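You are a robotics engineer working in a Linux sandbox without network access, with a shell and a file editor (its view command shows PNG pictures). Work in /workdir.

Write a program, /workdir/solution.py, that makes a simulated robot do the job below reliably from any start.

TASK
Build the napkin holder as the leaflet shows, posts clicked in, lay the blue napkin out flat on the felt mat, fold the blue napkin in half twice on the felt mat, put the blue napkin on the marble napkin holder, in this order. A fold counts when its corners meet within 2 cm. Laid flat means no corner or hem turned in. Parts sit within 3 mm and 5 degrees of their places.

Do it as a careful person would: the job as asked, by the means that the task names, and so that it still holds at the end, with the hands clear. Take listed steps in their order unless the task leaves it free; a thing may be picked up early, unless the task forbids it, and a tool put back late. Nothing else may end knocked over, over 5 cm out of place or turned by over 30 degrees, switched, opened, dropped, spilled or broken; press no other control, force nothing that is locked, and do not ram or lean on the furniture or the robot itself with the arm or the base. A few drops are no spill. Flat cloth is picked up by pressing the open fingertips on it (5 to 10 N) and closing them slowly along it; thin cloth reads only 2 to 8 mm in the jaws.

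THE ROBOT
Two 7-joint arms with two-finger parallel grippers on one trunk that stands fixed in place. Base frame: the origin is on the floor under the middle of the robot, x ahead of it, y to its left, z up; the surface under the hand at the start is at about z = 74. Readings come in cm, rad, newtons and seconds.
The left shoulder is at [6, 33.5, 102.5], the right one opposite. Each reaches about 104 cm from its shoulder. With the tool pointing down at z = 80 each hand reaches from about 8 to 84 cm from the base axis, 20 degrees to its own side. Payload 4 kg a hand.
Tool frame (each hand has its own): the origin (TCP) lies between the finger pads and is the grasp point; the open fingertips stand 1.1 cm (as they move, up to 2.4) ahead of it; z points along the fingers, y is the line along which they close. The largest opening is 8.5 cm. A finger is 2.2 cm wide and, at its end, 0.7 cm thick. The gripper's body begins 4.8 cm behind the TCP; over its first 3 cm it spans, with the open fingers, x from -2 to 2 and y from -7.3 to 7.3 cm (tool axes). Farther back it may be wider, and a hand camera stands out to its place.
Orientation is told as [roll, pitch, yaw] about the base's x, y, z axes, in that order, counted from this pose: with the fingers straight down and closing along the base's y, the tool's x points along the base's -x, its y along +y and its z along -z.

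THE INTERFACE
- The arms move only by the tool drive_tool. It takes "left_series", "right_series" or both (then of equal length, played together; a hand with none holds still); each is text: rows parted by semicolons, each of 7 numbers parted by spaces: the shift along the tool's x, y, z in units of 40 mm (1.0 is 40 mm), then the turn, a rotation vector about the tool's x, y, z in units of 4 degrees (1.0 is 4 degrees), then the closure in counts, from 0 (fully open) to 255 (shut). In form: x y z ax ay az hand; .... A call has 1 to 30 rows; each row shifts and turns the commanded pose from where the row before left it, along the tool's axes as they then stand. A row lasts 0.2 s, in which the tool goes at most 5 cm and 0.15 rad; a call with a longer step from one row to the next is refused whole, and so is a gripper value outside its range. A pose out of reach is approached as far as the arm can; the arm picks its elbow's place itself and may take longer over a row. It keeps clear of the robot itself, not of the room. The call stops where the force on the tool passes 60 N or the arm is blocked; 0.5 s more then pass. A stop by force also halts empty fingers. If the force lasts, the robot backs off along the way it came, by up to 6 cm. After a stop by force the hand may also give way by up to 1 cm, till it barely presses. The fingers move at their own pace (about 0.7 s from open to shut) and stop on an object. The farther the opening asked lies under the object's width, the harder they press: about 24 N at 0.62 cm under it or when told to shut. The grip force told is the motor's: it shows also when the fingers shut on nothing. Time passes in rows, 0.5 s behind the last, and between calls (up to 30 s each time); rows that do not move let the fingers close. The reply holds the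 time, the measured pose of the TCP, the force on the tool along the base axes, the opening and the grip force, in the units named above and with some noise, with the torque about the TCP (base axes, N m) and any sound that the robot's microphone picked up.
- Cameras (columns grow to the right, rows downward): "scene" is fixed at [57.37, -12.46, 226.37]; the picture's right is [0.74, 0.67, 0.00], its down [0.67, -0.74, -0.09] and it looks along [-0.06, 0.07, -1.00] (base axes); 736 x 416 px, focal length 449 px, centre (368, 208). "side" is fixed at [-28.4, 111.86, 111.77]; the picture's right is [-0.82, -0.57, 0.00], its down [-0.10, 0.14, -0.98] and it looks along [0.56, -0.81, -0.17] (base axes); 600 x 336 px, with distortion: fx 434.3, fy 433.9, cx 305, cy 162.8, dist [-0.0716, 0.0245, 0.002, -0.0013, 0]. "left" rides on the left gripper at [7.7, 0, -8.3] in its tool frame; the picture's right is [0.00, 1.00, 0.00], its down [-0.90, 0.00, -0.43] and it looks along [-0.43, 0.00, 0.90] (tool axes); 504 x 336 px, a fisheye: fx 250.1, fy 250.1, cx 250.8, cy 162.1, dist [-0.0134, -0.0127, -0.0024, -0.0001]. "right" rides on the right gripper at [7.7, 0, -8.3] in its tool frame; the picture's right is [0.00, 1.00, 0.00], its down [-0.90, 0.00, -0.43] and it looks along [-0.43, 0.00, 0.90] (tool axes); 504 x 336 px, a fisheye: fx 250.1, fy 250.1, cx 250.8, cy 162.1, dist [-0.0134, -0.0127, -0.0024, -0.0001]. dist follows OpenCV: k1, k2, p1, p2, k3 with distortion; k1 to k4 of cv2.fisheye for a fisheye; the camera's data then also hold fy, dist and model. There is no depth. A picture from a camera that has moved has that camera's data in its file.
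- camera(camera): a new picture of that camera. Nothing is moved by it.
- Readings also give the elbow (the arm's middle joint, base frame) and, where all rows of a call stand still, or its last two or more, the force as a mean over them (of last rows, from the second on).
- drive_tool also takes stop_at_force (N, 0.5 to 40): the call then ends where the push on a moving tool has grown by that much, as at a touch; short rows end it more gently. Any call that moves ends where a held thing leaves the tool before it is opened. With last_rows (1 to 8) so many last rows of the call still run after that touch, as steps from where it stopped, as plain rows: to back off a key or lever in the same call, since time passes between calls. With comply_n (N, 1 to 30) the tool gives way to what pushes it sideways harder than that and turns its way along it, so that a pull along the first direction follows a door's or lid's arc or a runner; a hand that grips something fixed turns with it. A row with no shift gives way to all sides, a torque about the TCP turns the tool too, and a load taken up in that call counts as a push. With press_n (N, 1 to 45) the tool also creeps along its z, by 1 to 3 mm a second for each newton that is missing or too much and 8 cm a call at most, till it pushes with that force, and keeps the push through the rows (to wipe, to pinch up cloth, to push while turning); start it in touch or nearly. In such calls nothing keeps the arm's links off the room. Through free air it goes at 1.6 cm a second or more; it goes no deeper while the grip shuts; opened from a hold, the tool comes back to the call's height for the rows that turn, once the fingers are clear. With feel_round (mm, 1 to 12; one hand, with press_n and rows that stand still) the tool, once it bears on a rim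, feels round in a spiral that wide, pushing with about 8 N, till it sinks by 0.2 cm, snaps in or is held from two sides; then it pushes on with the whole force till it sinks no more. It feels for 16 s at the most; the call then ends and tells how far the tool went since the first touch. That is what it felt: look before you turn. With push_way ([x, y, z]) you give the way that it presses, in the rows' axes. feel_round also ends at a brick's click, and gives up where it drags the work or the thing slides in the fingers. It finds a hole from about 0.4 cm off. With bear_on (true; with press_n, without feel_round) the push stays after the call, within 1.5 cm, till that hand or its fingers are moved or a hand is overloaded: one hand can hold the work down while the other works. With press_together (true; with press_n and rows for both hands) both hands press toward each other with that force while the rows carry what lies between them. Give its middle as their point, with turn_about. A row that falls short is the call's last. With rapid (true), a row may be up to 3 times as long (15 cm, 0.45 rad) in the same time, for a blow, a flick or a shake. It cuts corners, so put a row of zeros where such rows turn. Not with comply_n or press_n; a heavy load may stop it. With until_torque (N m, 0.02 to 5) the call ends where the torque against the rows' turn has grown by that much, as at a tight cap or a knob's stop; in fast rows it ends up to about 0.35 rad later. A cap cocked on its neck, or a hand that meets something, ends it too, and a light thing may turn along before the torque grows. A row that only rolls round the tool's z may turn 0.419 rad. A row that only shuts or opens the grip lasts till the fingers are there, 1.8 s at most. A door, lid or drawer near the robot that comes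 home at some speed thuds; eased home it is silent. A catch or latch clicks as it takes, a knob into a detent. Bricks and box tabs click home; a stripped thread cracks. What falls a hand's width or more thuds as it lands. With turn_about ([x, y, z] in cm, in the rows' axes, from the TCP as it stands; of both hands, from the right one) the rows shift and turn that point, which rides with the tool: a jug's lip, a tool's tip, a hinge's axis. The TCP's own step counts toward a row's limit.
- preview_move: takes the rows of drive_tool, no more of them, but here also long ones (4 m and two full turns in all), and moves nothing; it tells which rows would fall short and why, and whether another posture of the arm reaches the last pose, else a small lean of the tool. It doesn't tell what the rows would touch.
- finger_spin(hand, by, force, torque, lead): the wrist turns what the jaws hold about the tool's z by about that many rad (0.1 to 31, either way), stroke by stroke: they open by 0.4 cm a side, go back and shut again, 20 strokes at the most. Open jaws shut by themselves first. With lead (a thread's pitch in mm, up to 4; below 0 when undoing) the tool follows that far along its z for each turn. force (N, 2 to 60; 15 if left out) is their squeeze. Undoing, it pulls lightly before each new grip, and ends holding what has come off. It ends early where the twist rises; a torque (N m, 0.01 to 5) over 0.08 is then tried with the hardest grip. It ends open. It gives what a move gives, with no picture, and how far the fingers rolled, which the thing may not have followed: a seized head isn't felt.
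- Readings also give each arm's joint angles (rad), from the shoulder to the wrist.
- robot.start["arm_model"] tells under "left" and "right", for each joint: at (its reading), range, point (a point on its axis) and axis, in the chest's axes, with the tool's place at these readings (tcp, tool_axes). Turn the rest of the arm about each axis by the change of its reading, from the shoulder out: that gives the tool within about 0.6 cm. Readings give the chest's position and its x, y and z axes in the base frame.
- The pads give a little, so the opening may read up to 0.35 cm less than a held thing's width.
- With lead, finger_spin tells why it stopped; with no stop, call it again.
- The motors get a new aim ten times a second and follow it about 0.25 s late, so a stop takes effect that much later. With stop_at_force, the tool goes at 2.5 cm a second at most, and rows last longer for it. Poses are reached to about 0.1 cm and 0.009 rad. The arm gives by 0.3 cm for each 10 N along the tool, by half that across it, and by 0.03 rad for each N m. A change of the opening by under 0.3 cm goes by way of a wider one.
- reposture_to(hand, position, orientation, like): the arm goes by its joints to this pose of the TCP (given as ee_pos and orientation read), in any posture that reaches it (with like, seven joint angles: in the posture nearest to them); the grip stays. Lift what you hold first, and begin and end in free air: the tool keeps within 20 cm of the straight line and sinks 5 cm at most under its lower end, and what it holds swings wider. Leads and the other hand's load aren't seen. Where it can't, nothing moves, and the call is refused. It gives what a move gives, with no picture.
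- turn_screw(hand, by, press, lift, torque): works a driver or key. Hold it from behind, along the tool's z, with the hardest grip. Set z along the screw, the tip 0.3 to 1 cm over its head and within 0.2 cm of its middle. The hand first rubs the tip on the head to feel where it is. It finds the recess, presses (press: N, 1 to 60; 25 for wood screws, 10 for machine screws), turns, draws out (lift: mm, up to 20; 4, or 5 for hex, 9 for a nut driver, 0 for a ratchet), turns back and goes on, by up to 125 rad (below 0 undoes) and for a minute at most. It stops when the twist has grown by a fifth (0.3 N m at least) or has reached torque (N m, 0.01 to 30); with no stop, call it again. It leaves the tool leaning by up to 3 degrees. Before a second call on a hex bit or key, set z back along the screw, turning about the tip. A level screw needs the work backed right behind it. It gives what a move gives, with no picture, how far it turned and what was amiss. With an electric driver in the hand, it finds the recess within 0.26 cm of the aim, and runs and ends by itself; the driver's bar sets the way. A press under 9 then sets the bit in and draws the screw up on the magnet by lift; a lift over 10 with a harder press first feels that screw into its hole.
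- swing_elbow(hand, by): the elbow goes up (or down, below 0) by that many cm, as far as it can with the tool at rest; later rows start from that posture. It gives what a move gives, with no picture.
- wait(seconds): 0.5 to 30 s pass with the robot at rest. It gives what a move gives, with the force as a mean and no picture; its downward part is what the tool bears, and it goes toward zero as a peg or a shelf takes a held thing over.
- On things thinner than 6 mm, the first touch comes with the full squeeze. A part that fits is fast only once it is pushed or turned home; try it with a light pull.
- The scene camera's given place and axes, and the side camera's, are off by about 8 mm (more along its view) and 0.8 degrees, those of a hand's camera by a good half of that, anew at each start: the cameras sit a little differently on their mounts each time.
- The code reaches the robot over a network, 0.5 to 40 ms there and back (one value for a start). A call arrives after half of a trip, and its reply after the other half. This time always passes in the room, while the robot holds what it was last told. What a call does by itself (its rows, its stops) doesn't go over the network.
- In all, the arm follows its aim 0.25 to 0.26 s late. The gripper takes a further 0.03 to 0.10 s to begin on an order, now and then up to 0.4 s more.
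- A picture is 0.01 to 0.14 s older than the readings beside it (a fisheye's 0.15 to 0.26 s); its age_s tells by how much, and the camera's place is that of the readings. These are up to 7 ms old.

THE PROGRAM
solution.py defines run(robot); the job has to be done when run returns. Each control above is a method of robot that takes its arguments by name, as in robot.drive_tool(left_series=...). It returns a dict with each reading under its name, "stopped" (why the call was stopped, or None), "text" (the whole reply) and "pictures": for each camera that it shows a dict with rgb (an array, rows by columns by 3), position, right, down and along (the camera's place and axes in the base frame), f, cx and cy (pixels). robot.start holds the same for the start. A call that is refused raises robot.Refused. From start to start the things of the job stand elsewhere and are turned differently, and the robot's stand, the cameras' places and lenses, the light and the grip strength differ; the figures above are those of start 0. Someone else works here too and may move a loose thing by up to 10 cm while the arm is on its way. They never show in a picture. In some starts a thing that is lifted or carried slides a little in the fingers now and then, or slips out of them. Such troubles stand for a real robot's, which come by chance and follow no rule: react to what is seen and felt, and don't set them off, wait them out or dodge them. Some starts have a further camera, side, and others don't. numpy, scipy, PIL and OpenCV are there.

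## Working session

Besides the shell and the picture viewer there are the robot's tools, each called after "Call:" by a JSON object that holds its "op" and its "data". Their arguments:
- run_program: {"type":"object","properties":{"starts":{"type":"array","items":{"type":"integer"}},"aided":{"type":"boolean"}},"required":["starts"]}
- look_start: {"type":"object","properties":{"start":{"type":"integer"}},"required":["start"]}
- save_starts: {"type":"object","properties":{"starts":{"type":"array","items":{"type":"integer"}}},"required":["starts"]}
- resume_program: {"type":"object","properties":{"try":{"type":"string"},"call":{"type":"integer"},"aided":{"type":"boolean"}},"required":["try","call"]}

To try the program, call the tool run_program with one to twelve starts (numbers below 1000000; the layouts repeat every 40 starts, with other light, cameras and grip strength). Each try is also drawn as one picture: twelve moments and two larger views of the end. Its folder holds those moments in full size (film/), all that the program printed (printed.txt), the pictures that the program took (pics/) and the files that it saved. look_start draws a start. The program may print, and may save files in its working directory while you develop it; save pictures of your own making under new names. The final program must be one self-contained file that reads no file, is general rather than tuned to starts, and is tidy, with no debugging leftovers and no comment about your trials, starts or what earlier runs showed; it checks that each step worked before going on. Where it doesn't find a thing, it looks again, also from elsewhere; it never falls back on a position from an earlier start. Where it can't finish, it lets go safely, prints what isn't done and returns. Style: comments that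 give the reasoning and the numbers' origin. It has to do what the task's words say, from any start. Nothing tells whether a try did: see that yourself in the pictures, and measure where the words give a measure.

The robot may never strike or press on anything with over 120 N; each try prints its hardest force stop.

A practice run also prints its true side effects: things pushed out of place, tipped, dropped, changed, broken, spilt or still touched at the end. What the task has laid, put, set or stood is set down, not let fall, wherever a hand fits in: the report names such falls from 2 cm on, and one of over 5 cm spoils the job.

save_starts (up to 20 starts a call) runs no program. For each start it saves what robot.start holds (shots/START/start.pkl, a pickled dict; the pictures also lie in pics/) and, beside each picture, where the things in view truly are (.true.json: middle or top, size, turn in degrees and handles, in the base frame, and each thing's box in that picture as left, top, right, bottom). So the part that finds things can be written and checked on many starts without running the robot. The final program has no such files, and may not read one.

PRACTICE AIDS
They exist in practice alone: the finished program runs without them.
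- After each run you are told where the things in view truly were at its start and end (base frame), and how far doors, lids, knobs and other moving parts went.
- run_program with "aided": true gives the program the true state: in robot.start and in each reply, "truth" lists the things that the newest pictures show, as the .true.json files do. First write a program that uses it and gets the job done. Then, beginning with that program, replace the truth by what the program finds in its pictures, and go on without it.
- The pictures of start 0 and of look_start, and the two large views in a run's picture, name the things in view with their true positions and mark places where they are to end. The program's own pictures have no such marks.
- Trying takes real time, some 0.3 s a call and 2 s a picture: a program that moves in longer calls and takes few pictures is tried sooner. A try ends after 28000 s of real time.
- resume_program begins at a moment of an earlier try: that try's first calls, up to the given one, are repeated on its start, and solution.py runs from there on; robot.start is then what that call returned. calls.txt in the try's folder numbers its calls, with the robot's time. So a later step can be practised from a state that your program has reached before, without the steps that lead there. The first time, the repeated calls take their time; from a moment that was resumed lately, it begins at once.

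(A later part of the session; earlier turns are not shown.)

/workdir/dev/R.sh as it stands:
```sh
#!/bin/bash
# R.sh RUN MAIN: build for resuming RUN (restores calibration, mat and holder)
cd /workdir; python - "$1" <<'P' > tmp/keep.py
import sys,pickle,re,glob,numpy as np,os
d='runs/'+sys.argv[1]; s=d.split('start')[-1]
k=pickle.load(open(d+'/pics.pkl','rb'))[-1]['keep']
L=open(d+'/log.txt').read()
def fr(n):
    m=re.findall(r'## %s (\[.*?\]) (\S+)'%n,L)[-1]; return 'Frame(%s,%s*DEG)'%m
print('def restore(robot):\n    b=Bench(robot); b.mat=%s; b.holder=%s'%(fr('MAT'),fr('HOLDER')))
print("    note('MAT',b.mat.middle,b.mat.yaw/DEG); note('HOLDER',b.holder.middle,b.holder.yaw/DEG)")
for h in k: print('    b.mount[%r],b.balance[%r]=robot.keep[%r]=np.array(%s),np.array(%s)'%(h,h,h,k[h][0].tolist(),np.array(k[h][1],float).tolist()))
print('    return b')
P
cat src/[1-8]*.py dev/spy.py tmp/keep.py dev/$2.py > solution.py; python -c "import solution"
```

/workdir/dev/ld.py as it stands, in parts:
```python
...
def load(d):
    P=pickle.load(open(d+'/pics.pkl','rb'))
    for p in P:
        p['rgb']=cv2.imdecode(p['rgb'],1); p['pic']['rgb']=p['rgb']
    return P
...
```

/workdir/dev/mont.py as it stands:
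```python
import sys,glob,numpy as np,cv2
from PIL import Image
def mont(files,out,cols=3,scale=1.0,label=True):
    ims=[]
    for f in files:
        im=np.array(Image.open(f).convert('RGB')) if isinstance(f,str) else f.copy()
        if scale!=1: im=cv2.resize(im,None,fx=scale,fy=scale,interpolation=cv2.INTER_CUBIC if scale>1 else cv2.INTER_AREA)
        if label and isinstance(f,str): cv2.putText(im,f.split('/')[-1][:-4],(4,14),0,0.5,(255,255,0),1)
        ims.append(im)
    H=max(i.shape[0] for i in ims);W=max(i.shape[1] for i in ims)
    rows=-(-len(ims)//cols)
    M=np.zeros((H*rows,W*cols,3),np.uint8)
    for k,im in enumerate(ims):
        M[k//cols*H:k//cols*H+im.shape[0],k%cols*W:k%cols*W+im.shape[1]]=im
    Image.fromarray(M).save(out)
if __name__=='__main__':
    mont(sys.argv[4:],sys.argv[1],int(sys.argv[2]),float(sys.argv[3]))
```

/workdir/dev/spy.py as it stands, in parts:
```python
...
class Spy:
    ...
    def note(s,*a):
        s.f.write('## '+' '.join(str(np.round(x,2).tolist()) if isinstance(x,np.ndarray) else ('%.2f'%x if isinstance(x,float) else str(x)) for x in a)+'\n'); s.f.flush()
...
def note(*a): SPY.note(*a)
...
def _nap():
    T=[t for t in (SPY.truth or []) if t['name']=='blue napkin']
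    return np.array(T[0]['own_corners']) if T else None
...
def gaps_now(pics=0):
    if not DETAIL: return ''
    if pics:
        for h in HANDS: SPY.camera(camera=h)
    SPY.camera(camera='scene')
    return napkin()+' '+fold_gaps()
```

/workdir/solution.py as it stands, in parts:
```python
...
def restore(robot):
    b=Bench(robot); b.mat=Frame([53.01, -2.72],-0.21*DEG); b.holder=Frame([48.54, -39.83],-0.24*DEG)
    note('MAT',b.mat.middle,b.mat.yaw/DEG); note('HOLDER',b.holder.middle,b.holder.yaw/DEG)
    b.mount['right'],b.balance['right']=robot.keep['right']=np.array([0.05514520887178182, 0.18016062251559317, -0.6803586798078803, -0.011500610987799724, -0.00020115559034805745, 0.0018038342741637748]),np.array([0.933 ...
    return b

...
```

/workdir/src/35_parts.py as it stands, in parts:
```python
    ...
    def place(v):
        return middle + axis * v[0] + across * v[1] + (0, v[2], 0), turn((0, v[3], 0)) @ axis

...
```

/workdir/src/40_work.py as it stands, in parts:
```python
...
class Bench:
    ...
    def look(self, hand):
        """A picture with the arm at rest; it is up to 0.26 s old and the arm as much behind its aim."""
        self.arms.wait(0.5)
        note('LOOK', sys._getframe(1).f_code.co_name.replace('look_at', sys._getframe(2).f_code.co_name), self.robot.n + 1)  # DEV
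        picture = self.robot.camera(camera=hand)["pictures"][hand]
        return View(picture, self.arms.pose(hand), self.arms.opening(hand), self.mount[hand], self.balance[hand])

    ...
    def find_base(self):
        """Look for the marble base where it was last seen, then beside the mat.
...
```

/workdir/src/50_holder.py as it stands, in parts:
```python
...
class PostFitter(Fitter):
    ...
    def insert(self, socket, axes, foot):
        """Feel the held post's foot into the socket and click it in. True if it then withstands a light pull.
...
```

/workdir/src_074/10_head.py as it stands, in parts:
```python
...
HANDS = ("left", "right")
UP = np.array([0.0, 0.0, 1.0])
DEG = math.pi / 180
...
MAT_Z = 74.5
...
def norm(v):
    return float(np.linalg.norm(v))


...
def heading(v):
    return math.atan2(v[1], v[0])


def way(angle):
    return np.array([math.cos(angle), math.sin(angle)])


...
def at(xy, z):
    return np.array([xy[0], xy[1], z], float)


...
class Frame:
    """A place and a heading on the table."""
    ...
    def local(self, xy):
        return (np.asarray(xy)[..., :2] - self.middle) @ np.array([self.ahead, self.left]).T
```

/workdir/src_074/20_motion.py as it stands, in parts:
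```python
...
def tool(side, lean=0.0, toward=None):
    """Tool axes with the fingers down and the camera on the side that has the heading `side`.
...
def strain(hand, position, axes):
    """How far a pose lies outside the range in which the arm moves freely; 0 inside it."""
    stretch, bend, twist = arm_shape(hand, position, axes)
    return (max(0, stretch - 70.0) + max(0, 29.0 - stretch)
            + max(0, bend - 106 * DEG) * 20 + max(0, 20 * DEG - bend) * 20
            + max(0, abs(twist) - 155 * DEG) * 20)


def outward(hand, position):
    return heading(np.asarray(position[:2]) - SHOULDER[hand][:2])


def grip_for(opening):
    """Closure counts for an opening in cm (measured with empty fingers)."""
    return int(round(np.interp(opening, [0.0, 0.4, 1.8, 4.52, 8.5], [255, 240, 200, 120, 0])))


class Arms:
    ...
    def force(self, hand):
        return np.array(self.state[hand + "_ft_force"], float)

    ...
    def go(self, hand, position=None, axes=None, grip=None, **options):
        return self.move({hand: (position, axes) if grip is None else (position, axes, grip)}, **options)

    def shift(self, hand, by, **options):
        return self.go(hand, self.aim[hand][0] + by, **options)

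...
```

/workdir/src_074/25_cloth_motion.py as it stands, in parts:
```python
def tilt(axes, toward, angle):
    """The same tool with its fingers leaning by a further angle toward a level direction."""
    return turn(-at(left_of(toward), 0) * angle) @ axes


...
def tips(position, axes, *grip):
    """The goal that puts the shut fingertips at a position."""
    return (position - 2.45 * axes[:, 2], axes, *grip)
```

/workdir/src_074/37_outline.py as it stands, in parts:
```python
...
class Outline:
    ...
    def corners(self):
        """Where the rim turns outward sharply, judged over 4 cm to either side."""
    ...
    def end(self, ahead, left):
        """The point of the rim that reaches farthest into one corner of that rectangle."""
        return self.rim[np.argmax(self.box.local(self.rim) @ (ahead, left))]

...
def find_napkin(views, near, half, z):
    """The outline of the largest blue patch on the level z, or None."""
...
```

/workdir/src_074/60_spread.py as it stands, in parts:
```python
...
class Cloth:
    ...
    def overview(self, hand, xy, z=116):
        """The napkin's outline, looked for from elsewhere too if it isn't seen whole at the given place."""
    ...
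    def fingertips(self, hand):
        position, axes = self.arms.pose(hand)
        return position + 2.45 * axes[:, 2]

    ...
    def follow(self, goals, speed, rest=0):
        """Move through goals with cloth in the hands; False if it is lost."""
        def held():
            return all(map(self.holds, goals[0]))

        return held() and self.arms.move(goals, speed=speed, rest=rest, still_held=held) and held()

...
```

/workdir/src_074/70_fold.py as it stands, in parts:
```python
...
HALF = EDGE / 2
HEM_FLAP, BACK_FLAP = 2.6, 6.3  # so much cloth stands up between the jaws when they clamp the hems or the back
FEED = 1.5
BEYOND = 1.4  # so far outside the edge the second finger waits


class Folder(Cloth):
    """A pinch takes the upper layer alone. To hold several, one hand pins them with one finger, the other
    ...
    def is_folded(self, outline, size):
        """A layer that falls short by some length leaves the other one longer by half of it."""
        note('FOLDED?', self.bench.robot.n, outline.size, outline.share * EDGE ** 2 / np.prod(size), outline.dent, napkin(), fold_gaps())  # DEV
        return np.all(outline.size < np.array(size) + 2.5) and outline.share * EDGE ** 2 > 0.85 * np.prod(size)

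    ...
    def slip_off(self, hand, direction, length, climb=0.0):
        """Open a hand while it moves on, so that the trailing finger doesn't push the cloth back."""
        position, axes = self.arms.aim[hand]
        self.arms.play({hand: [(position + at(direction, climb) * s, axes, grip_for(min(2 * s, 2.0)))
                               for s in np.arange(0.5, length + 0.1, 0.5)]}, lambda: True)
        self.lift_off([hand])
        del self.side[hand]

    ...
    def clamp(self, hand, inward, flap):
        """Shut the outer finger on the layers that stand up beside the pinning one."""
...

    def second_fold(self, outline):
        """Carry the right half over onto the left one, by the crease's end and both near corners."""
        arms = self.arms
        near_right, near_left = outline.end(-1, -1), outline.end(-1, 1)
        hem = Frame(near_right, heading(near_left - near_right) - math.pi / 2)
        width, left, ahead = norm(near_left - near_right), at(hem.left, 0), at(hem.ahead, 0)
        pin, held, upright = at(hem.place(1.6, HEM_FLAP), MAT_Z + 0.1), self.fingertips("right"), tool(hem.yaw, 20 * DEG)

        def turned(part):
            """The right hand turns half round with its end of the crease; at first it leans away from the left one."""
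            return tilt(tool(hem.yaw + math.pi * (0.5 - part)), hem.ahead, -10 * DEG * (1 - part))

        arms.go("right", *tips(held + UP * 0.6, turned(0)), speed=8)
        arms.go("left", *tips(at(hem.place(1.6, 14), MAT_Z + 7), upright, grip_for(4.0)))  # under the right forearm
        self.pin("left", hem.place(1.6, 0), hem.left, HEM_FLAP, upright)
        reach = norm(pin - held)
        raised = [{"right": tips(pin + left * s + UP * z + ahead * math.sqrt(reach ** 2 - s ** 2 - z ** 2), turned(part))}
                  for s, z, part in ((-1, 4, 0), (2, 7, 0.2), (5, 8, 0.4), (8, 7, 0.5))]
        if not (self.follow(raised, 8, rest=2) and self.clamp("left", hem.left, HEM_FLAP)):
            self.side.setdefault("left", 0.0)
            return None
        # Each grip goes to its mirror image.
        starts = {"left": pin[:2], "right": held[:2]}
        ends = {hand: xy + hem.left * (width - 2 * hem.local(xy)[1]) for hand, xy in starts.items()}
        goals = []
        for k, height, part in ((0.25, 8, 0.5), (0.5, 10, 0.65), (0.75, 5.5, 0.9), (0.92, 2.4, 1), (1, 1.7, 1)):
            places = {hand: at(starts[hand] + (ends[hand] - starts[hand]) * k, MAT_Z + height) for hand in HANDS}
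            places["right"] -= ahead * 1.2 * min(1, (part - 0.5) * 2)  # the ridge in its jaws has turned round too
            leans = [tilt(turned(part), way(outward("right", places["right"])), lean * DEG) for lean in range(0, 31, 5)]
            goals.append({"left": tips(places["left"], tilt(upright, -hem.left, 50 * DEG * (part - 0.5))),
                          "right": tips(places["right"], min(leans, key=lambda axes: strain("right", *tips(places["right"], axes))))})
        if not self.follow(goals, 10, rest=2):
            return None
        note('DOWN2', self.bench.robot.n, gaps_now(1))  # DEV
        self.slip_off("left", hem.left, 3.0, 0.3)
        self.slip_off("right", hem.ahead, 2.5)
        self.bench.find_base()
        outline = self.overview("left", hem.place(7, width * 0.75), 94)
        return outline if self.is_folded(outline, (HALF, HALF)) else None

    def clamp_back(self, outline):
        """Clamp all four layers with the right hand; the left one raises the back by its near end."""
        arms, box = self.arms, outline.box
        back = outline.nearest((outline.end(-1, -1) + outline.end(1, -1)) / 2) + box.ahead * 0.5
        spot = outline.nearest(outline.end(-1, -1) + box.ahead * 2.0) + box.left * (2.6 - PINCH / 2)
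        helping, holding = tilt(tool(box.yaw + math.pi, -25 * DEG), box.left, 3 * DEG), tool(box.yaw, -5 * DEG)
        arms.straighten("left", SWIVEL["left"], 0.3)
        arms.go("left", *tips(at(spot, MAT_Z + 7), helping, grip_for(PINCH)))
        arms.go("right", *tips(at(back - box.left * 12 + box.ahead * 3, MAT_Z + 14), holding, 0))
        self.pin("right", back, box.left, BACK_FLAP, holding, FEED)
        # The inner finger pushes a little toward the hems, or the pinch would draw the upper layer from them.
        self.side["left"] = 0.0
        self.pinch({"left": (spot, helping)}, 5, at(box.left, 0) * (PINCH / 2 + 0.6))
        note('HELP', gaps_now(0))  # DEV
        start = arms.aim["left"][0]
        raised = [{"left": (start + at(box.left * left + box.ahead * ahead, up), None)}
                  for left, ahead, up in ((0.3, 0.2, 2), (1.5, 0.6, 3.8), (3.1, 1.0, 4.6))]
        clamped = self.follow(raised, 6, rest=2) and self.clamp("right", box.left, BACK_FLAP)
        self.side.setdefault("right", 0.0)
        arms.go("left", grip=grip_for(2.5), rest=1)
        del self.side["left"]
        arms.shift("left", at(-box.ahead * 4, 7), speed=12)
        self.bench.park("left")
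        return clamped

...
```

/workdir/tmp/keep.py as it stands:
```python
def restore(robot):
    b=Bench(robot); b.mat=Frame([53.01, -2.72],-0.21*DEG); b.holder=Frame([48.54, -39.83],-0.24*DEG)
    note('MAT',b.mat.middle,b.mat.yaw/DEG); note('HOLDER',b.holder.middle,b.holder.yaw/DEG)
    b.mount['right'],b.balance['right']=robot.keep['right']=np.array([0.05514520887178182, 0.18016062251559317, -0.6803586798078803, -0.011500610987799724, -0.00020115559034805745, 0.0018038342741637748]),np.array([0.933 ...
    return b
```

```bash
cd /workdir; for s in 2 5 11 12; do echo "== $s"; grep -E "^## (FOLDED|PINNED|SHUT|DOWN2|DOWN3|HELP)" runs/074_start$s/log.txt | cut -c1-260 | sed 's/ gaps.*//' ; done; cat dev/ld.py | head -40
```

```text
== 2
## FOLDED? 400 [18.55, 36.94] 1.00 1.66 T[[47.9, 16.7, 74.6], [47.6, -20.0, 74.6], [47.4, -20.0, 74.6], [47.6, 16.7, 74.6]] 0.5
## PINNED T[[47.9, 16.7, 74.6], [47.8, -20.0, 74.6], [47.7, -20.1, 74.7], [47.5, 16.7, 74.6]] 0.5
## SHUT 0.20 0.19 T[[47.9, 16.7, 74.6], [49.4, -17.2, 75.3], [48.0, -17.2, 75.6], [47.1, 16.1, 74.6]] 0.41
## DOWN2 413 T[[47.8, 16.2, 74.6], [49.3, 13.7, 76.0], [47.9, 13.9, 76.3], [46.9, 15.6, 74.6]] 0.26
## FOLDED? 429 [18.93, 18.45] 1.03 0.62 T[[47.7, 16.2, 74.6], [48.6, 14.5, 75.2], [48.6, 15.8, 74.8], [46.9, 15.6, 74.6]] 0.26
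## PINNED T[[47.7, 16.2, 74.6], [48.4, 14.9, 75.1], [48.4, 16.0, 74.8], [46.9, 15.6, 74.6]] 0.26
## HELP T[[47.7, 16.2, 74.6], [48.4, 14.7, 75.2], [48.4, 16.0, 74.8], [46.9, 15.6, 74.6]] 0.25
## SHUT 1.13 0.73 T[[47.7, 16.2, 74.6], [48.5, 15.2, 75.2], [48.6, 16.5, 74.7], [47.0, 16.0, 74.6]] 0.2
## DOWN3 460 T[[49.9, -49.1, 75.7], [49.2, -48.3, 76.3], [48.7, -48.1, 75.8], [49.5, -49.6, 75.8]] 0.21
## FOLDED? 468 [18.68, 18.87] 1.02 1.07 T[[49.9, -49.1, 75.7], [49.3, -48.2, 76.3], [48.7, -48.1, 75.8], [49.5, -49.6, 75.8]] 0.26
== 5
## FOLDED? 341 [18.5, 36.6] 0.97 1.61 T[[43.7, 16.8, 74.6], [43.3, 16.8, 75.0], [43.3, -19.7, 74.6], [43.4, -19.8, 74.6]] 0.49
## PINNED T[[43.7, 16.8, 74.6], [43.3, 16.8, 75.0], [43.4, -19.5, 75.2], [43.6, -19.8, 74.8]] 0.49
## SHUT 0.20 0.22 T[[43.5, 16.4, 74.6], [43.1, 16.4, 75.0], [43.4, -16.6, 77.1], [43.6, -16.7, 76.6]] 0.43
## DOWN2 354 T[[43.5, 16.4, 74.6], [43.1, 16.5, 75.0], [43.4, 14.9, 77.7], [43.6, 14.7, 77.4]] 0.24
## FOLDED? 370 [19.05, 18.58] 1.02 0.84 T[[43.4, 16.4, 74.6], [43.1, 16.6, 74.7], [44.0, 17.7, 74.6], [43.1, 16.7, 74.8]] 0.25
## PINNED T[[43.4, 16.4, 74.6], [43.1, 16.6, 74.7], [44.0, 17.7, 74.6], [43.1, 16.8, 74.7]] 0.25
## HELP T[[43.4, 16.4, 74.6], [43.1, 16.6, 74.7], [44.0, 17.7, 74.6], [43.1, 16.8, 74.8]] 0.24
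## SHUT 0.20 0.28 T[[43.4, 16.4, 74.6], [43.1, 16.7, 74.7], [44.1, 17.8, 74.6], [43.2, 17.0, 74.7]] 0.19
## DOWN3 401 T[[45.0, -47.7, 75.7], [44.9, -48.3, 75.8], [43.9, -48.2, 75.7], [44.0, -48.6, 75.8]] 0.21
## FOLDED? 409 [18.66, 18.68] 1.01 0.76 T[[45.0, -47.6, 75.7], [44.9, -48.3, 75.8], [43.9, -48.2, 75.7], [44.0, -48.6, 75.8]] 0.26
== 11
## FOLDED? 330 [18.49, 36.91] 0.98 1.62 T[[44.4, 17.1, 74.8], [44.3, 17.0, 74.9], [43.1, -19.4, 74.6], [43.1, -19.8, 74.6]] 0.49
## PINNED T[[44.4, 17.1, 74.7], [44.3, 17.0, 74.9], [43.3, -19.4, 74.7], [43.4, -19.8, 74.6]] 0.5
## SHUT 0.58 0.21 T[[44.3, 17.0, 74.8], [44.3, 16.9, 74.9], [43.9, -16.8, 76.4], [45.2, -19.2, 74.6]] 0.42
## DOWN2 343 T[[44.2, 16.7, 74.6], [44.1, 16.8, 75.0], [44.9, 14.8, 77.0], [52.9, 2.1, 75.8]] 0.23
## FOLDED? 359 [19.67, 18.96] 1.00 1.85 T[[44.2, 16.7, 74.8], [44.2, 16.8, 75.0], [46.3, 19.3, 74.1], [53.0, 2.0, 75.6]] 0.25
## PINNED T[[44.2, 16.7, 74.8], [44.2, 16.8, 75.0], [46.3, 19.3, 74.1], [52.9, 3.5, 75.4]] 0.25
## HELP T[[44.2, 16.7, 74.7], [44.2, 16.7, 74.9], [46.3, 19.3, 74.1], [52.8, 3.5, 75.3]] 0.24
## SHUT 0.46 0.37 T[[44.3, 17.2, 74.7], [44.4, 17.4, 74.8], [46.6, 20.0, 74.1], [53.2, 6.2, 76.8]] 0.19
## DOWN3 390 T[[34.7, -46.6, 75.7], [34.7, -48.6, 75.7], [31.8, -47.9, 75.7], [46.9, -40.4, 78.2]] 0.22
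## FOLDED? 398 [20.02, 18.49] 1.06 1.74 T[[34.7, -46.6, 75.7], [34.7, -48.6, 75.7], [31.8, -47.9, 75.7], [49.3, -40.5, 76.8]] 0.27
== 12
## FOLDED? 376 [18.47, 37.68] 1.00 1.58 T[[48.3, 12.0, 74.6], [49.2, -24.1, 76.4], [47.8, -24.5, 76.0], [48.1, 12.2, 74.7]] 0.5
## PINNED T[[48.2, 11.7, 74.6], [49.3, -23.5, 75.2], [47.7, -24.1, 75.3], [47.9, 11.8, 74.7]] 0.5
## SHUT 0.41 0.22 T[[48.4, 11.4, 74.6], [48.8, -22.7, 75.0], [47.7, -22.6, 76.3], [48.2, 11.5, 74.7]] 0.43
## DOWN2 389 T[[48.4, 11.2, 74.6], [48.8, 8.9, 75.5], [47.8, 9.7, 77.0], [48.2, 11.4, 74.7]] 0.26
## FOLDED? 405 [18.61, 18.48] 1.00 0.44 T[[48.4, 11.2, 74.6], [48.3, 9.8, 75.0], [48.2, 11.5, 74.8], [48.2, 11.3, 74.7]] 0.26
## PINNED T[[48.4, 11.2, 74.6], [48.3, 9.8, 75.1], [48.2, 11.5, 74.8], [48.2, 11.4, 74.7]] 0.25
## HELP T[[48.4, 11.2, 74.6], [48.3, 9.8, 75.1], [48.3, 11.5, 74.8], [48.2, 11.3, 74.7]] 0.24
## SHUT 0.56 0.67 T[[48.4, 11.2, 74.6], [48.3, 9.9, 75.1], [48.3, 11.6, 74.8], [48.2, 11.5, 74.7]] 0.19
## DOWN3 435 T[[49.6, -53.2, 75.8], [49.5, -52.8, 76.2], [48.6, -52.7, 75.9], [48.9, -52.9, 75.8]] 0.21
## FOLDED? 443 [18.75, 18.49] 1.01 0.44 T[[49.7, -53.2, 75.7], [49.5, -52.8, 76.2], [48.7, -52.7, 75.9], [49.0, -52.9, 75.8]] 0.26
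import pickle,cv2,glob,sys,numpy as np
sys.path.insert(0,'/workdir/dev')
from mont import mont
def load(d):
    P=pickle.load(open(d+'/pics.pkl','rb'))
    for p in P:
        p['rgb']=cv2.imdecode(p['rgb'],1); p['pic']['rgb']=p['rgb']
    return P
def show(d,ns,out='tmp/a.png',cols=3,scale=1,crop=None):
    P=load(d); ims=[]
    for p in P:
        if ns is None or p['n'] in ns:
            im=p['rgb'].copy()
            if crop: im=im[crop[1]:crop[3],crop[0]:crop[2]]
            if im.shape[1]>504: im=cv2.resize(im,(504,int(im.shape[0]*504/im.shape[1])),interpolation=cv2.INTER_AREA)
            im=cv2.resize(im,None,fx=scale,fy=scale,interpolation=cv2.INTER_CUBIC if scale>=1 else cv2.INTER_AREA)
            cv2.putText(im,'%d %s'%(p['n'],p['cam']),(4,14),0,0.5,(255,255,0),1); ims.append(im)
    mont(ims,out,cols)
def tags(d):
    T={}
    for l in open(d+'/log.txt'):
        if l.startswith('## LOOK'):
            w=l.split(); T[int(w[-1])]='_'.join(w[2:-1])
    return T
def tagged(d):
    T=tags(d); P=load(d)
    for p in P: p['tag']=T.get(p['n'],'')
    return P
def sheet(dirs,want,out='tmp/a.png',scale=0.62,cols=None):
    ims=[]
    for d in dirs:
        P=tagged(d)
        for w in want:
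            tag,cam,k=(w.split(':')+['',''])[:3]
            Q=[p for p in P if p['tag']==tag and (not cam or p['cam']==cam)]
            im=Q[int(k or 0)]['rgb'].copy() if len(Q)>int(k or 0) else np.zeros((336,504,3),np.uint8)
            if im.shape[1]>504: im=np.ascontiguousarray(im[40:376,116:620]) if im.shape[0]>400 else np.ascontiguousarray(im[:,48:552])
            im=cv2.resize(im,None,fx=scale,fy=scale,interpolation=cv2.INTER_AREA if scale<1 else cv2.INTER_CUBIC)
            cv2.putText(im,d.split('start')[-1]+' '+w,(4,14),0,0.45,(255,255,0),1); ims.append(im)
    mont(ims,out,cols or len(want))
```

```bash
cd /workdir; grep -nE "PINNED|SHUT|DOWN2" -B7 runs/074_start11/log.txt | sed -n 1,26p | cut -c1-230; cat > dev/v1.py <<'P'
import sys,re; sys.path.insert(0,'dev')
from ld import *
ims=[]
tag=sys.argv[1]; k=int(sys.argv[2]); sc=float(sys.argv[3])
for d in sys.argv[4:]:
    d='runs/'+d; L=open(d+'/log.txt').read().split('\n')
    idx=[i for i,l in enumerate(L) if l.startswith('## '+tag)][k]
    ns=[int(l.split()[0]) for l in L[idx-3:idx] if 'pic#' in l]
    for p in load(d):
        if p['n'] in ns and p['cam']!='scene':
            im=cv2.resize(p['rgb'],None,fx=sc,fy=sc,interpolation=cv2.INTER_AREA if sc<1 else cv2.INTER_CUBIC); cv2.putText(im,'%s %s'%(d[5:],p['cam']),(4,14),0,0.5,(255,255,0),1); ims.append(im)
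mont(ims,'tmp/a.png',4 if sc<0.9 else 2)
P
python dev/v1.py SHUT 0 0.8 074_start2 074_start5 074_start11 074_start12
```

```text
459-331 528.8 (938) drive  | R [60.21, -18.28, 77.97] [-10.2, 0.2, -92.1] F[0.0, 0.8, 0.1] o0.21/36 e-28,126 q-0.2,0.1,1.2,1.2 
460-332 530.3 (943) drive  | L [44.6, -5.28, 83.64] [0.0, 19.8, 178.1] F[-0.4, 0.7, -0.1] o4.05/0 e13,136 q0.0,0.5,0.6,-1.3 
461-333 531.8 (947) drive  | L [44.07, -18.82, 82.85] [2.8, 19.8, 179.0] F[0.5, -1.3, 0.6] o4.05/0 e6,130 q-0.0,0.4,0.8,-1.3 
462-334 532.9 (951) drive  | L [44.08, -18.78, 78.32] [2.8, 19.9, 178.9] F[-0.4, -0.2, 1.1] o4.05/0 e4,128 q0.0,0.4,0.7,-1.3 
463-335 534.3 (956) drive {'stop_at_force': 2} | L [44.21, -18.75, 77.25] [2.8, 19.9, 179.0] F[-0.2, -1.6, 0.8] o4.05/0 e4,128 q0.0,0.4,0.7,-1.4 stopped in row 4 (left hand): FORCE
464-336 535.6 (960) drive {'press_n': 5.5, 'bear_on': True} | L [44.22, -18.82, 77.21] [2.8, 19.8, 179.0] F[-0.6, -0.3, 5.3] o4.09/1 e3,127 q0.0,0.4,0.7,-1.4 
465-337 pic#56 scene ([[44.4, 17.1, 74.7], [44.3, 17.0, 74.9], [43.3, -19.4, 74.7], [43.4, -19.8, 74.6]], 0.5)
466:## PINNED T[[44.4, 17.1, 74.7], [44.3, 17.0, 74.9], [43.3, -19.4, 74.7], [43.4, -19.8, 74.6]] 0.5 gaps[0.2, 0.4, 36.4, 36.5, 36.8, 36.9]
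467-338 539.6 (979) drive  | R [56.04, -9.18, 84.21] [-0.1, -5.5, 177.8] F[-2.2, -1.2, -0.8] o0.21/36 e-18,131 q0.2,-0.2,1.1,-0.3 
468-339 542.1 (987) drive  | L [44.49, -16.78, 77.36] [3.0, 20.0, 179.0] F[2.3, -0.9, 2.9] o0.58/4 e5,128 q0.0,0.5,0.6,-1.4 
469-340 pic#57 left ([[44.3, 17.0, 74.8], [44.3, 16.9, 74.9], [43.9, -16.8, 76.4], [45.2, -19.2, 74.6]], 0.42)
470-341 pic#58 right ([[44.3, 17.0, 74.8], [44.3, 16.9, 74.9], [43.9, -16.8, 76.4], [45.2, -19.2, 74.6]], 0.42)
471-342 pic#59 scene ([[44.3, 17.0, 74.8], [44.3, 16.9, 74.9], [43.9, -16.8, 76.4], [45.2, -19.2, 74.6]], 0.42)
472:## SHUT 0.58 0.21 T[[44.3, 17.0, 74.8], [44.3, 16.9, 74.9], [43.9, -16.8, 76.4], [45.2, -19.2, 74.6]] 0.42 gaps[0.1, 3.3, 33.7, 33.8, 36.1, 36.2]
473-343 547.8 (1017) drive  | L [45.43, 15.14, 77.81] [26.7, 17.9, -173.3] F[0.0, -0.7, 0.9] o0.19/36 e32,135 q-0.1,0.8,-0.4,-1.0 | R [59.82, 14.75, 79.01] [-3.6, -3.7, 87.9] F[-0.3, 0.7, 0.4] o0.21/36 e-3,117 q0.5,-0.5,1.2,-2.1 
474-344 pic#60 left ([[44.2, 16.7, 74.6], [44.1, 16.8, 75.0], [44.9, 14.8, 77.0], [52.9, 2.1, 75.8]], 0.23)
475-345 pic#61 right ([[44.2, 16.7, 74.6], [44.1, 16.8, 75.0], [44.9, 14.8, 77.0], [52.9, 2.1, 75.8]], 0.23)
476-346 pic#62 scene ([[44.2, 16.7, 74.6], [44.1, 16.8, 75.0], [44.9, 14.8, 77.0], [52.9, 2.1, 75.8]], 0.23)
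477:## DOWN2 343 T[[44.2, 16.7, 74.6], [44.1, 16.8, 75.0], [44.9, 14.8, 77.0], [52.9, 2.1, 75.8]] 0.23 gaps[0.4, 2.9, 3.1, 15.1, 17.0, 17.2]
--
498-362 585.7 (1062) drive  | R [56.38, -12.24, 91.13] [0.1, -5.2, 177.0] F[0.0, -0.9, -1.0] o8.52/0 e-18,133 q0.4,-0.3,1.3,-0.2 
499-363 587.2 (1063) drive  | R [53.58, 0.79, 81.9] [1.6, -5.2, 177.1] F[0.7, -0.2, 0.7] o7.71/0 e-10,127 q0.3,-0.3,1.2,-0.4 
500-364 589.1 (1066) drive  | R [53.67, 0.75, 77.27] [1.5, -5.3, 177.1] F[0.5, -0.2, 0.7] o7.71/0 e-9,125 q0.3,-0.3,1.1,-0.4 
501-365 590.4 (1070) drive {'stop_at_force': 2} | R [53.82, 0.81, 76.42] [1.3, -5.2, 177.1] F[0.1, 0.4, 1.1] o7.76/0 e-9,125 q0.3,-0.3,1.1,-0.4 stopped in row 4 (right hand): FORCE
502-366 591.8 (1074) drive {'press_n': 2} | R [53.93, 2.2, 76.35] [1.3, -5.2, 177.1] F[-0.7, -1.9, 2.0] o7.76/0 e-9,124 q0.3,-0.3,1.1,-0.5 
503-367 593.1 (1078) drive {'press_n': 5.5, 'bear_on': True} | R [53.91, 2.33, 76.21] [1.1, -5.0, 177.1] F[1.3, 0.0, 4.2] o7.80/1 e-9,124 q0.3,-0.3,1.1,-0.5 
```

View /workdir/tmp/a.png

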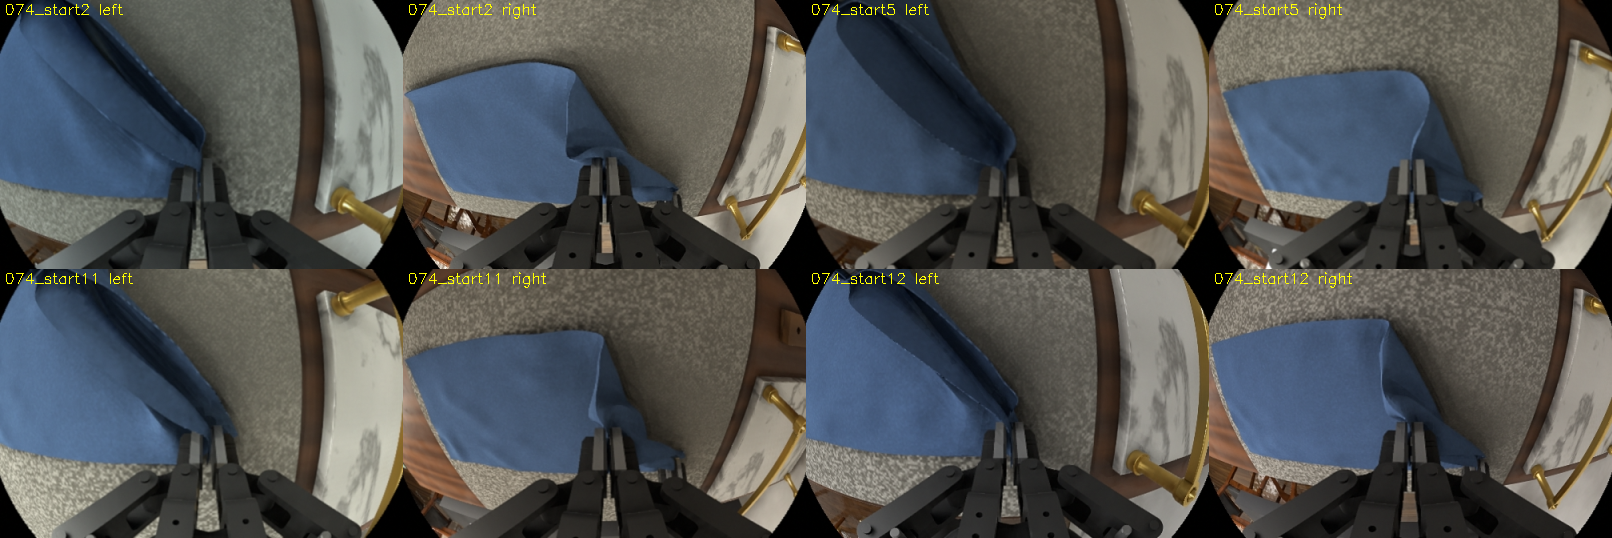

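```bash
cd /workdir; cat > dev/m14.py <<'P'

DETAIL=1
PATHS={'a':((-1, 4, 0), (2, 7, 0.2), (5, 8, 0.4), (8, 7, 0.5)),
       'h':((0, 4.5, 0), (3, 8.5, 0.2), (6, 10.5, 0.4), (9, 9.5, 0.5)),
       'f':((0, 4, 0), (3, 7, 0.2), (6, 8, 0.4), (10.5, 6.5, 0.5))}
def main(robot):
    b=restore(robot); f=Folder(b); f.side['right']=0.0; arms=b.arms
    outline=find_napkin([b.look('left')],b.mat.middle,30,MAT_Z+0.3); note('START',gaps_now())
    near_right, near_left = outline.end(-1, -1), outline.end(-1, 1)
    hem = Frame(near_right, heading(near_left - near_right) - math.pi / 2)
    left, ahead = at(hem.left, 0), at(hem.ahead, 0); held=f.fingertips('right')
    def turned(part): return tilt(tool(hem.yaw + math.pi * (0.5 - part)), hem.ahead, -10 * DEG * (1 - part))
    arms.go("right", *tips(held + UP * 0.6, turned(0)), speed=8)
    arms.go("left", *tips(at(hem.place(1.6, 14), MAT_Z + 7), tool(hem.yaw,20*DEG), grip_for(4.0)))
    for lean,yaw,pa,flap,path in ((20,0,2.6,2.6,'a'),(10,0,1.6,2.6,'a'),(20,25,2.0,2.6,'a'),(20,0,1.6,2.6,'h'),(20,0,1.6,2.6,'f'),(20,0,1.6,3.6,'a'),(20,0,1.6,2.6,'a')):
        pin=at(hem.place(pa,flap),MAT_Z+0.1); inward=way(hem.yaw+(90+yaw)*DEG)
        f.pin('left',pin[:2]-inward*flap,inward,flap,tool(hem.yaw+yaw*DEG,lean*DEG))
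        reach=norm(pin-held)
        raised=[{"right": tips(pin + left * s + UP * z + ahead * math.sqrt(reach ** 2 - s ** 2 - z ** 2), turned(part))} for s,z,part in PATHS[path]]
        f.follow(raised,8,rest=2); gaps_now(1)
        C=_nap(); note('VAR',lean,yaw,pa,flap,path,np.c_[hem.local(C),C[:,2]-MAT_Z].round(1),arms.force('right'))
        f.follow(raised[-2::-1]+[{'right':tips(held + UP * 0.6, turned(0))}],8,rest=2)
        arms.shift('left',UP*5); gaps_now()
        C=_nap(); note('BACK',np.c_[hem.local(C),C[:,2]-MAT_Z].round(1))
P
dev/R.sh 074_start11 m14; sed -n 328,332p runs/074_start11/calls.txt | cut -c1-100
```

```text
328 526.8 s drive_tool
329 527.8 s wait
330 527.8 s camera
331 528.8 s drive_tool
332 530.3 s drive_tool
```

Call:
{"op": "resume_program", "data": {"try": "074_start11", "call": 330, "aided": true}}

```text
start 11: the program ran to its end; ended at 631 s after 89 calls; force stops 0; side effects: nh napkin is still touched; picture: runs/079_start11/film.png
truly, at the start (base frame, cm): brass rail middle [52.9, -19.6, 75.0], turned 170.0 degrees; brass rail middle [43.1, -8.2, 75.0], turned -3.0 degrees; brass post middle [63.6, -31.8, 78.3], turned 94.0 degrees; brass post middle [63.9, -37.3, 78.3], turned 94.0 degrees; brass post middle [64.3, -42.8, 78.3], turned 94.0 degrees; brass post middle [64.6, -48.3, 78.3], turned 94.0 degrees; blue napkin middle [45.9, 32.5, 76.0], its own corners [[37.5, 36.5, 74.1], [42.4, 22.9, 74.2], [52.5, 40.4, 74.9], [44.2, 45.0, 74.1]], 20% lying open; felt mat top [47.8, -3.0, 74.5], turned -90.0 degrees; marble napkin holder top [43.5, -40.0, 75.5], turned -90.0 degrees; napkin holder middle [43.5, -40.0, 75.4], turned -90.0 degrees; post block middle [64.1, -40.0, 74.8], turned 4.0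 degrees; napkin holder leaflet middle [80.3, -36.1, 87.3], turned -90.0 degrees
truly, at the end (base frame, cm): brass rail middle [43.5, -51.7, 82.3], turned 180.0 degrees; brass rail middle [43.5, -28.3, 82.3], turned 0.0 degrees; brass post middle [31.8, -51.7, 79.5], turned 29.0 degrees; brass post middle [31.8, -28.3, 79.5], turned 19.0 degrees; brass post middle [55.2, -28.3, 79.5], turned 94.0 degrees; brass post middle [55.2, -51.7, 79.5], turned 94.0 degrees; blue napkin middle [52.5, -1.7, 74.8], its own corners [[44.3, 16.8, 74.8], [44.3, 16.7, 74.9], [44.0, -19.3, 74.6], [45.8, -19.6, 74.6]], 49% lying open; felt mat top [47.8, -3.0, 74.5], turned -90.0 degrees; marble napkin holder top [43.5, -40.0, 75.5], turned -90.0 degrees; post block middle [64.0, -40.3, 74.8], turned 4.0 degrees; napkin holder middle [43.5, -40.0, 75.4], turned -90.0 degrees; napkin holder leaflet middle [80.3, -36.1, 87.3], turned -90.0 degrees
```

```bash
cd /workdir; grep -E "^## (VAR|BACK)" runs/079_start11/log.txt | cut -c1-220; python - <<'P'
import sys; sys.path.insert(0,'dev')
from ld import *
ims=[]
for p in load('runs/079_start11'):
    if p['cam']=='left' and p['n']>3:
        im=cv2.resize(p['rgb'],None,fx=.8,fy=.8,interpolation=cv2.INTER_AREA); ims.append(im)
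mont(ims,'tmp/a.png',4)
P
```

```text
## VAR 20 0 2.60 2.60 a [[-0.3, 36.4, 0.2], [-0.3, 36.3, 0.4], [1.5, 0.0, 1.2], [1.5, -0.3, 0.9]] [-2.1, -1.0, 0.7]
## BACK [[-0.3, 36.3, 0.3], [-0.3, 36.2, 0.4], [0.4, -0.2, 0.1], [1.0, -0.5, 0.1]]
## VAR 10 0 1.60 2.60 a [[-0.3, 36.3, 0.3], [-0.3, 36.2, 0.4], [1.0, 0.1, 1.1], [1.7, -0.3, 0.4]] [0.1, -0.5, -1.7]
## BACK [[-0.3, 36.2, 0.3], [-0.3, 36.0, 0.4], [0.3, -0.3, 0.1], [1.1, -0.5, 0.1]]
## VAR 20 25 2.00 2.60 a [[-0.3, 36.2, 0.3], [-0.3, 36.0, 0.4], [0.2, 0.5, 1.9], [1.4, -0.3, 1.0]] [0.9, 0.4, 0.1]
## BACK [[-0.3, 36.2, 0.3], [-0.3, 36.0, 0.4], [0.4, -0.3, 0.1], [1.3, -0.5, 0.1]]
## VAR 20 0 1.60 2.60 h [[-0.3, 36.2, 0.3], [-0.3, 36.0, 0.4], [0.6, -0.0, 1.2], [1.4, -0.2, 1.2]] [-0.7, -0.5, -0.9]
## BACK [[-0.3, 36.2, 0.3], [-0.3, 36.0, 0.4], [0.4, -0.3, 0.1], [1.4, -0.5, 0.1]]
## VAR 20 0 1.60 2.60 f [[-0.3, 36.2, 0.3], [-0.3, 36.0, 0.4], [1.0, 0.5, 1.7], [2.2, -0.1, 1.3]] [-0.7, -0.6, -0.3]
## BACK [[-0.3, 36.2, 0.3], [-0.3, 36.0, 0.4], [0.6, -0.4, 0.1], [1.8, -0.5, 0.1]]
## VAR 20 0 1.60 3.60 a [[-0.3, 36.2, 0.3], [-0.3, 36.0, 0.4], [0.7, 1.6, 2.2], [3.0, 0.1, 0.5]] [0.4, -0.3, -0.3]
## BACK [[-0.3, 36.2, 0.3], [-0.3, 36.0, 0.4], [1.2, 0.1, 0.1], [2.5, -0.2, 0.1]]
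## VAR 20 0 1.60 2.60 a [[-0.3, 36.1, 0.3], [-0.3, 36.0, 0.4], [0.8, 0.6, 1.6], [2.8, -0.0, 0.2]] [0.2, -0.7, -0.6]
## BACK [[-0.3, 36.1, 0.3], [-0.3, 36.0, 0.4], [0.7, -0.0, 0.1], [2.5, -0.3, 0.1]]
```

View /workdir/tmp/a.png

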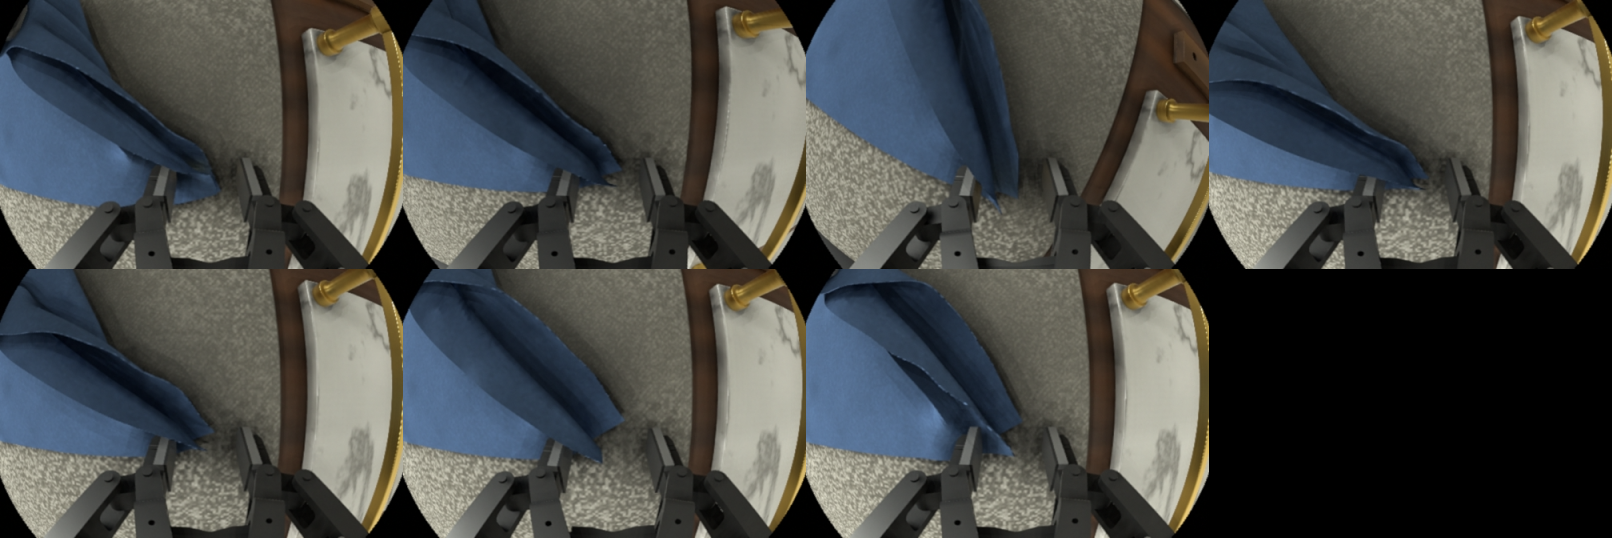

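```bash
cd /workdir; python - <<'P'
s=open('src/70_fold.py').read()
a=s.index('    def second_fold'); b=s.index('    def clamp_back')
new='''    def second_fold(self, outline):
        """Carry the right half over onto the left one, by the crease's end and both near corners."""
        arms = self.arms
        near_right, near_left = outline.end(-1, -1), outline.end(-1, 1)
        hem = Frame(near_right, heading(near_left - near_right) - math.pi / 2)
        width, left, ahead = norm(near_left - near_right), at(hem.left, 0), at(hem.ahead, 0)
        pin, held = at(hem.place(PA, PL), MAT_Z + 0.1), self.fingertips("right")
        inward, flap = way(hem.yaw + math.pi / 2 + ASKEW), PL / math.cos(ASKEW) + 0.4

        def turned(part):
            """The right hand turns half round with its end of the crease; at first it leans away from the left one."""
            return tilt(tool(hem.yaw + math.pi * (0.5 - part)), hem.ahead, -10 * DEG * (1 - part))

        def clamping(part):
            """The left hand leans back, under the right forearm. It ends as its own mirror image, the fingers trailing."""
            return tilt(tool(hem.yaw + ASKEW * (1 - 2 * part), 20 * DEG), -hem.left, 25 * DEG * part)

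        arms.go("right", *tips(held + UP * 0.6, turned(0)), speed=8)
        arms.go("left", *tips(at(hem.place(PA, 14), MAT_Z + 7), clamping(0), grip_for(flap + BEYOND)))
        self.pin("left", pin[:2] - inward * flap, inward, flap, clamping(0), FEED2)
        reach = norm(pin - held)
        raised = [{"right": tips(pin + left * s + UP * z + ahead * math.sqrt(reach ** 2 - s ** 2 - z ** 2), turned(part))}
                  for s, z, part in RAISE]
        if not (self.follow(raised, 8, rest=2) and self.clamp("left", inward, flap)):
            self.side.setdefault("left", 0.0)
            return None
        # Each grip goes to its mirror image.
        starts = {"left": pin[:2], "right": held[:2]}
        ends = {hand: xy + hem.left * (width - SHORT - 2 * hem.local(xy)[1]) for hand, xy in starts.items()}
        goals = []
        for k, height, part in ((0.25, 8, 0.5), (0.5, 10, 0.65), (0.75, 5.5, 0.9), (0.92, 2.4, 1), (1, 1.7, 1)):
            places = {hand: at(starts[hand] + (ends[hand] - starts[hand]) * k, MAT_Z + height) for hand in HANDS}
            places["right"] -= ahead * 1.2 * min(1, (part - 0.5) * 2)  # the ridge in its jaws has turned round too
            leans = [tilt(turned(part), way(outward("right", places["right"])), lean * DEG) for lean in range(0, 31, 5)]
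            goals.append({"left": tips(places["left"], clamping(2 * part - 1)),
                          "right": tips(places["right"], min(leans, key=lambda axes: strain("right", *tips(places["right"], axes))))})
        if not self.follow(goals, 10, rest=2):
            return None
        note('DOWN2', self.bench.robot.n, gaps_now(1))  # DEV
        self.slip_off("left", hem.left, 3.0, 0.3)
        self.slip_off("right", hem.ahead, 2.5)
        self.bench.find_base()
        outline = self.overview("left", hem.place(7, width * 0.75), 94)
        return outline if self.is_folded(outline, (HALF, HALF)) else None

'''
s=s[:a]+new+s[b:]
s=s.replace("FEED = 1.5\n","FEED = 1.5\nPA, PL, ASKEW, FEED2, SHORT = 2.6, 2.6, 25 * DEG, 0.0, 0.0\nRAISE = ((-0.5, 4, 0), (2.5, 7.5, 0.2), (5.5, 9, 0.4), (9, 8, 0.5))\n")
open('src/70_fold.py','w').write(s)
P
cat > dev/m15.py <<'P'

DETAIL=1
def main(robot):
    b=restore(robot); f=Folder(b); f.side['right']=0.0
    o=find_napkin([b.look('left')],b.mat.middle,30,MAT_Z+0.3); note('START',gaps_now())
    b.find_base=lambda:None
    o=f.second_fold(o); note('AT',robot.n)
P
cat > dev/f2.sh <<'P'
#!/bin/bash
cd /workdir; d=$(ls -d runs/* | tail -1); echo $d; grep -E "^## (START|FOLDED|PINNED|SHUT|DOWN2|DOWN3|HELP|Trace|REFUSED)" $d/log.txt | sed -E 's/gaps\[.*, ([0-9.]+)\]/max \1/' | cut -c1-200; grep -c "stopped" $d/log.txt
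python - $d <<'Q'
import sys; sys.path.insert(0,'dev')
from ld import *
P=[p for p in load(sys.argv[1]) if p['cam']!='scene' and p['n']>3]
mont([cv2.resize(p['rgb'],None,fx=.75,fy=.75,interpolation=cv2.INTER_AREA) for p in P if p['cam']=='left'][-4:],'tmp/a.png',4)
Q
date
P
chmod +x dev/f2.sh; dev/R.sh 074_start11 m15
```

```text
(no output)
```

Call:
{"op": "resume_program", "data": {"try": "074_start11", "call": 330, "aided": true}}

```text
start 11: the program ran to its end; ended at 572 s after 28 calls; force stops 0; side effects: none; picture: runs/080_start11/film.png
truly, at the start (base frame, cm): brass rail middle [52.9, -19.6, 75.0], turned 170.0 degrees; brass rail middle [43.1, -8.2, 75.0], turned -3.0 degrees; brass post middle [63.6, -31.8, 78.3], turned 94.0 degrees; brass post middle [63.9, -37.3, 78.3], turned 94.0 degrees; brass post middle [64.3, -42.8, 78.3], turned 94.0 degrees; brass post middle [64.6, -48.3, 78.3], turned 94.0 degrees; blue napkin middle [45.9, 32.5, 76.0], its own corners [[37.5, 36.5, 74.1], [42.4, 22.9, 74.2], [52.5, 40.4, 74.9], [44.2, 45.0, 74.1]], 20% lying open; felt mat top [47.8, -3.0, 74.5], turned -90.0 degrees; marble napkin holder top [43.5, -40.0, 75.5], turned -90.0 degrees; napkin holder middle [43.5, -40.0, 75.4], turned -90.0 degrees; post block middle [64.1, -40.0, 74.8], turned 4.0 degrees; napkin holder leaflet middle [80.3, -36.1, 87.3], turned -90.0 degrees
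truly, at the end (base frame, cm): brass rail middle [43.5, -51.7, 82.3], turned 180.0 degrees; brass rail middle [43.5, -28.3, 82.3], turned 0.0 degrees; brass post middle [31.8, -51.7, 79.5], turned 29.0 degrees; brass post middle [31.8, -28.3, 79.5], turned 19.0 degrees; brass post middle [55.2, -28.3, 79.5], turned 94.0 degrees; brass post middle [55.2, -51.7, 79.5], turned 94.0 degrees; blue napkin middle [52.6, 7.9, 74.8], its own corners [[44.2, 16.8, 74.7], [44.2, 16.9, 74.8], [44.7, 17.2, 75.5], [44.1, 16.0, 75.6]], 26% lying open; felt mat top [47.8, -3.0, 74.5], turned -90.0 degrees; marble napkin holder top [43.5, -40.0, 75.5], turned -90.0 degrees
```

```bash
cd /workdir; dev/f2.sh
```

```text
runs/080_start11
## START T[[44.4, 17.1, 74.8], [44.3, 17.0, 74.9], [43.1, -19.4, 74.6], [43.1, -19.8, 74.6]] 0.49 max 36.9
## PINNED T[[44.4, 17.1, 74.7], [44.3, 17.0, 74.9], [43.3, -19.4, 74.7], [43.4, -19.8, 74.6]] 0.5 max 36.9
## SHUT 0.60 0.18 T[[44.2, 16.9, 74.7], [44.2, 16.8, 74.9], [43.5, -18.0, 75.3], [44.8, -18.4, 75.7]] 0.41 max 35.3
## DOWN2 16 T[[44.2, 16.8, 74.8], [44.2, 16.9, 74.9], [44.4, 15.9, 76.2], [44.6, 15.6, 76.1]] 0.26 max 1.8
## FOLDED? 28 [18.55, 18.87] 1.01 1.83 T[[44.2, 16.8, 74.7], [44.2, 16.9, 74.8], [44.7, 17.2, 75.5], [44.1, 16.0, 75.6]] 0.26 max 1.3
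1
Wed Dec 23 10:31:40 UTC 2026
```

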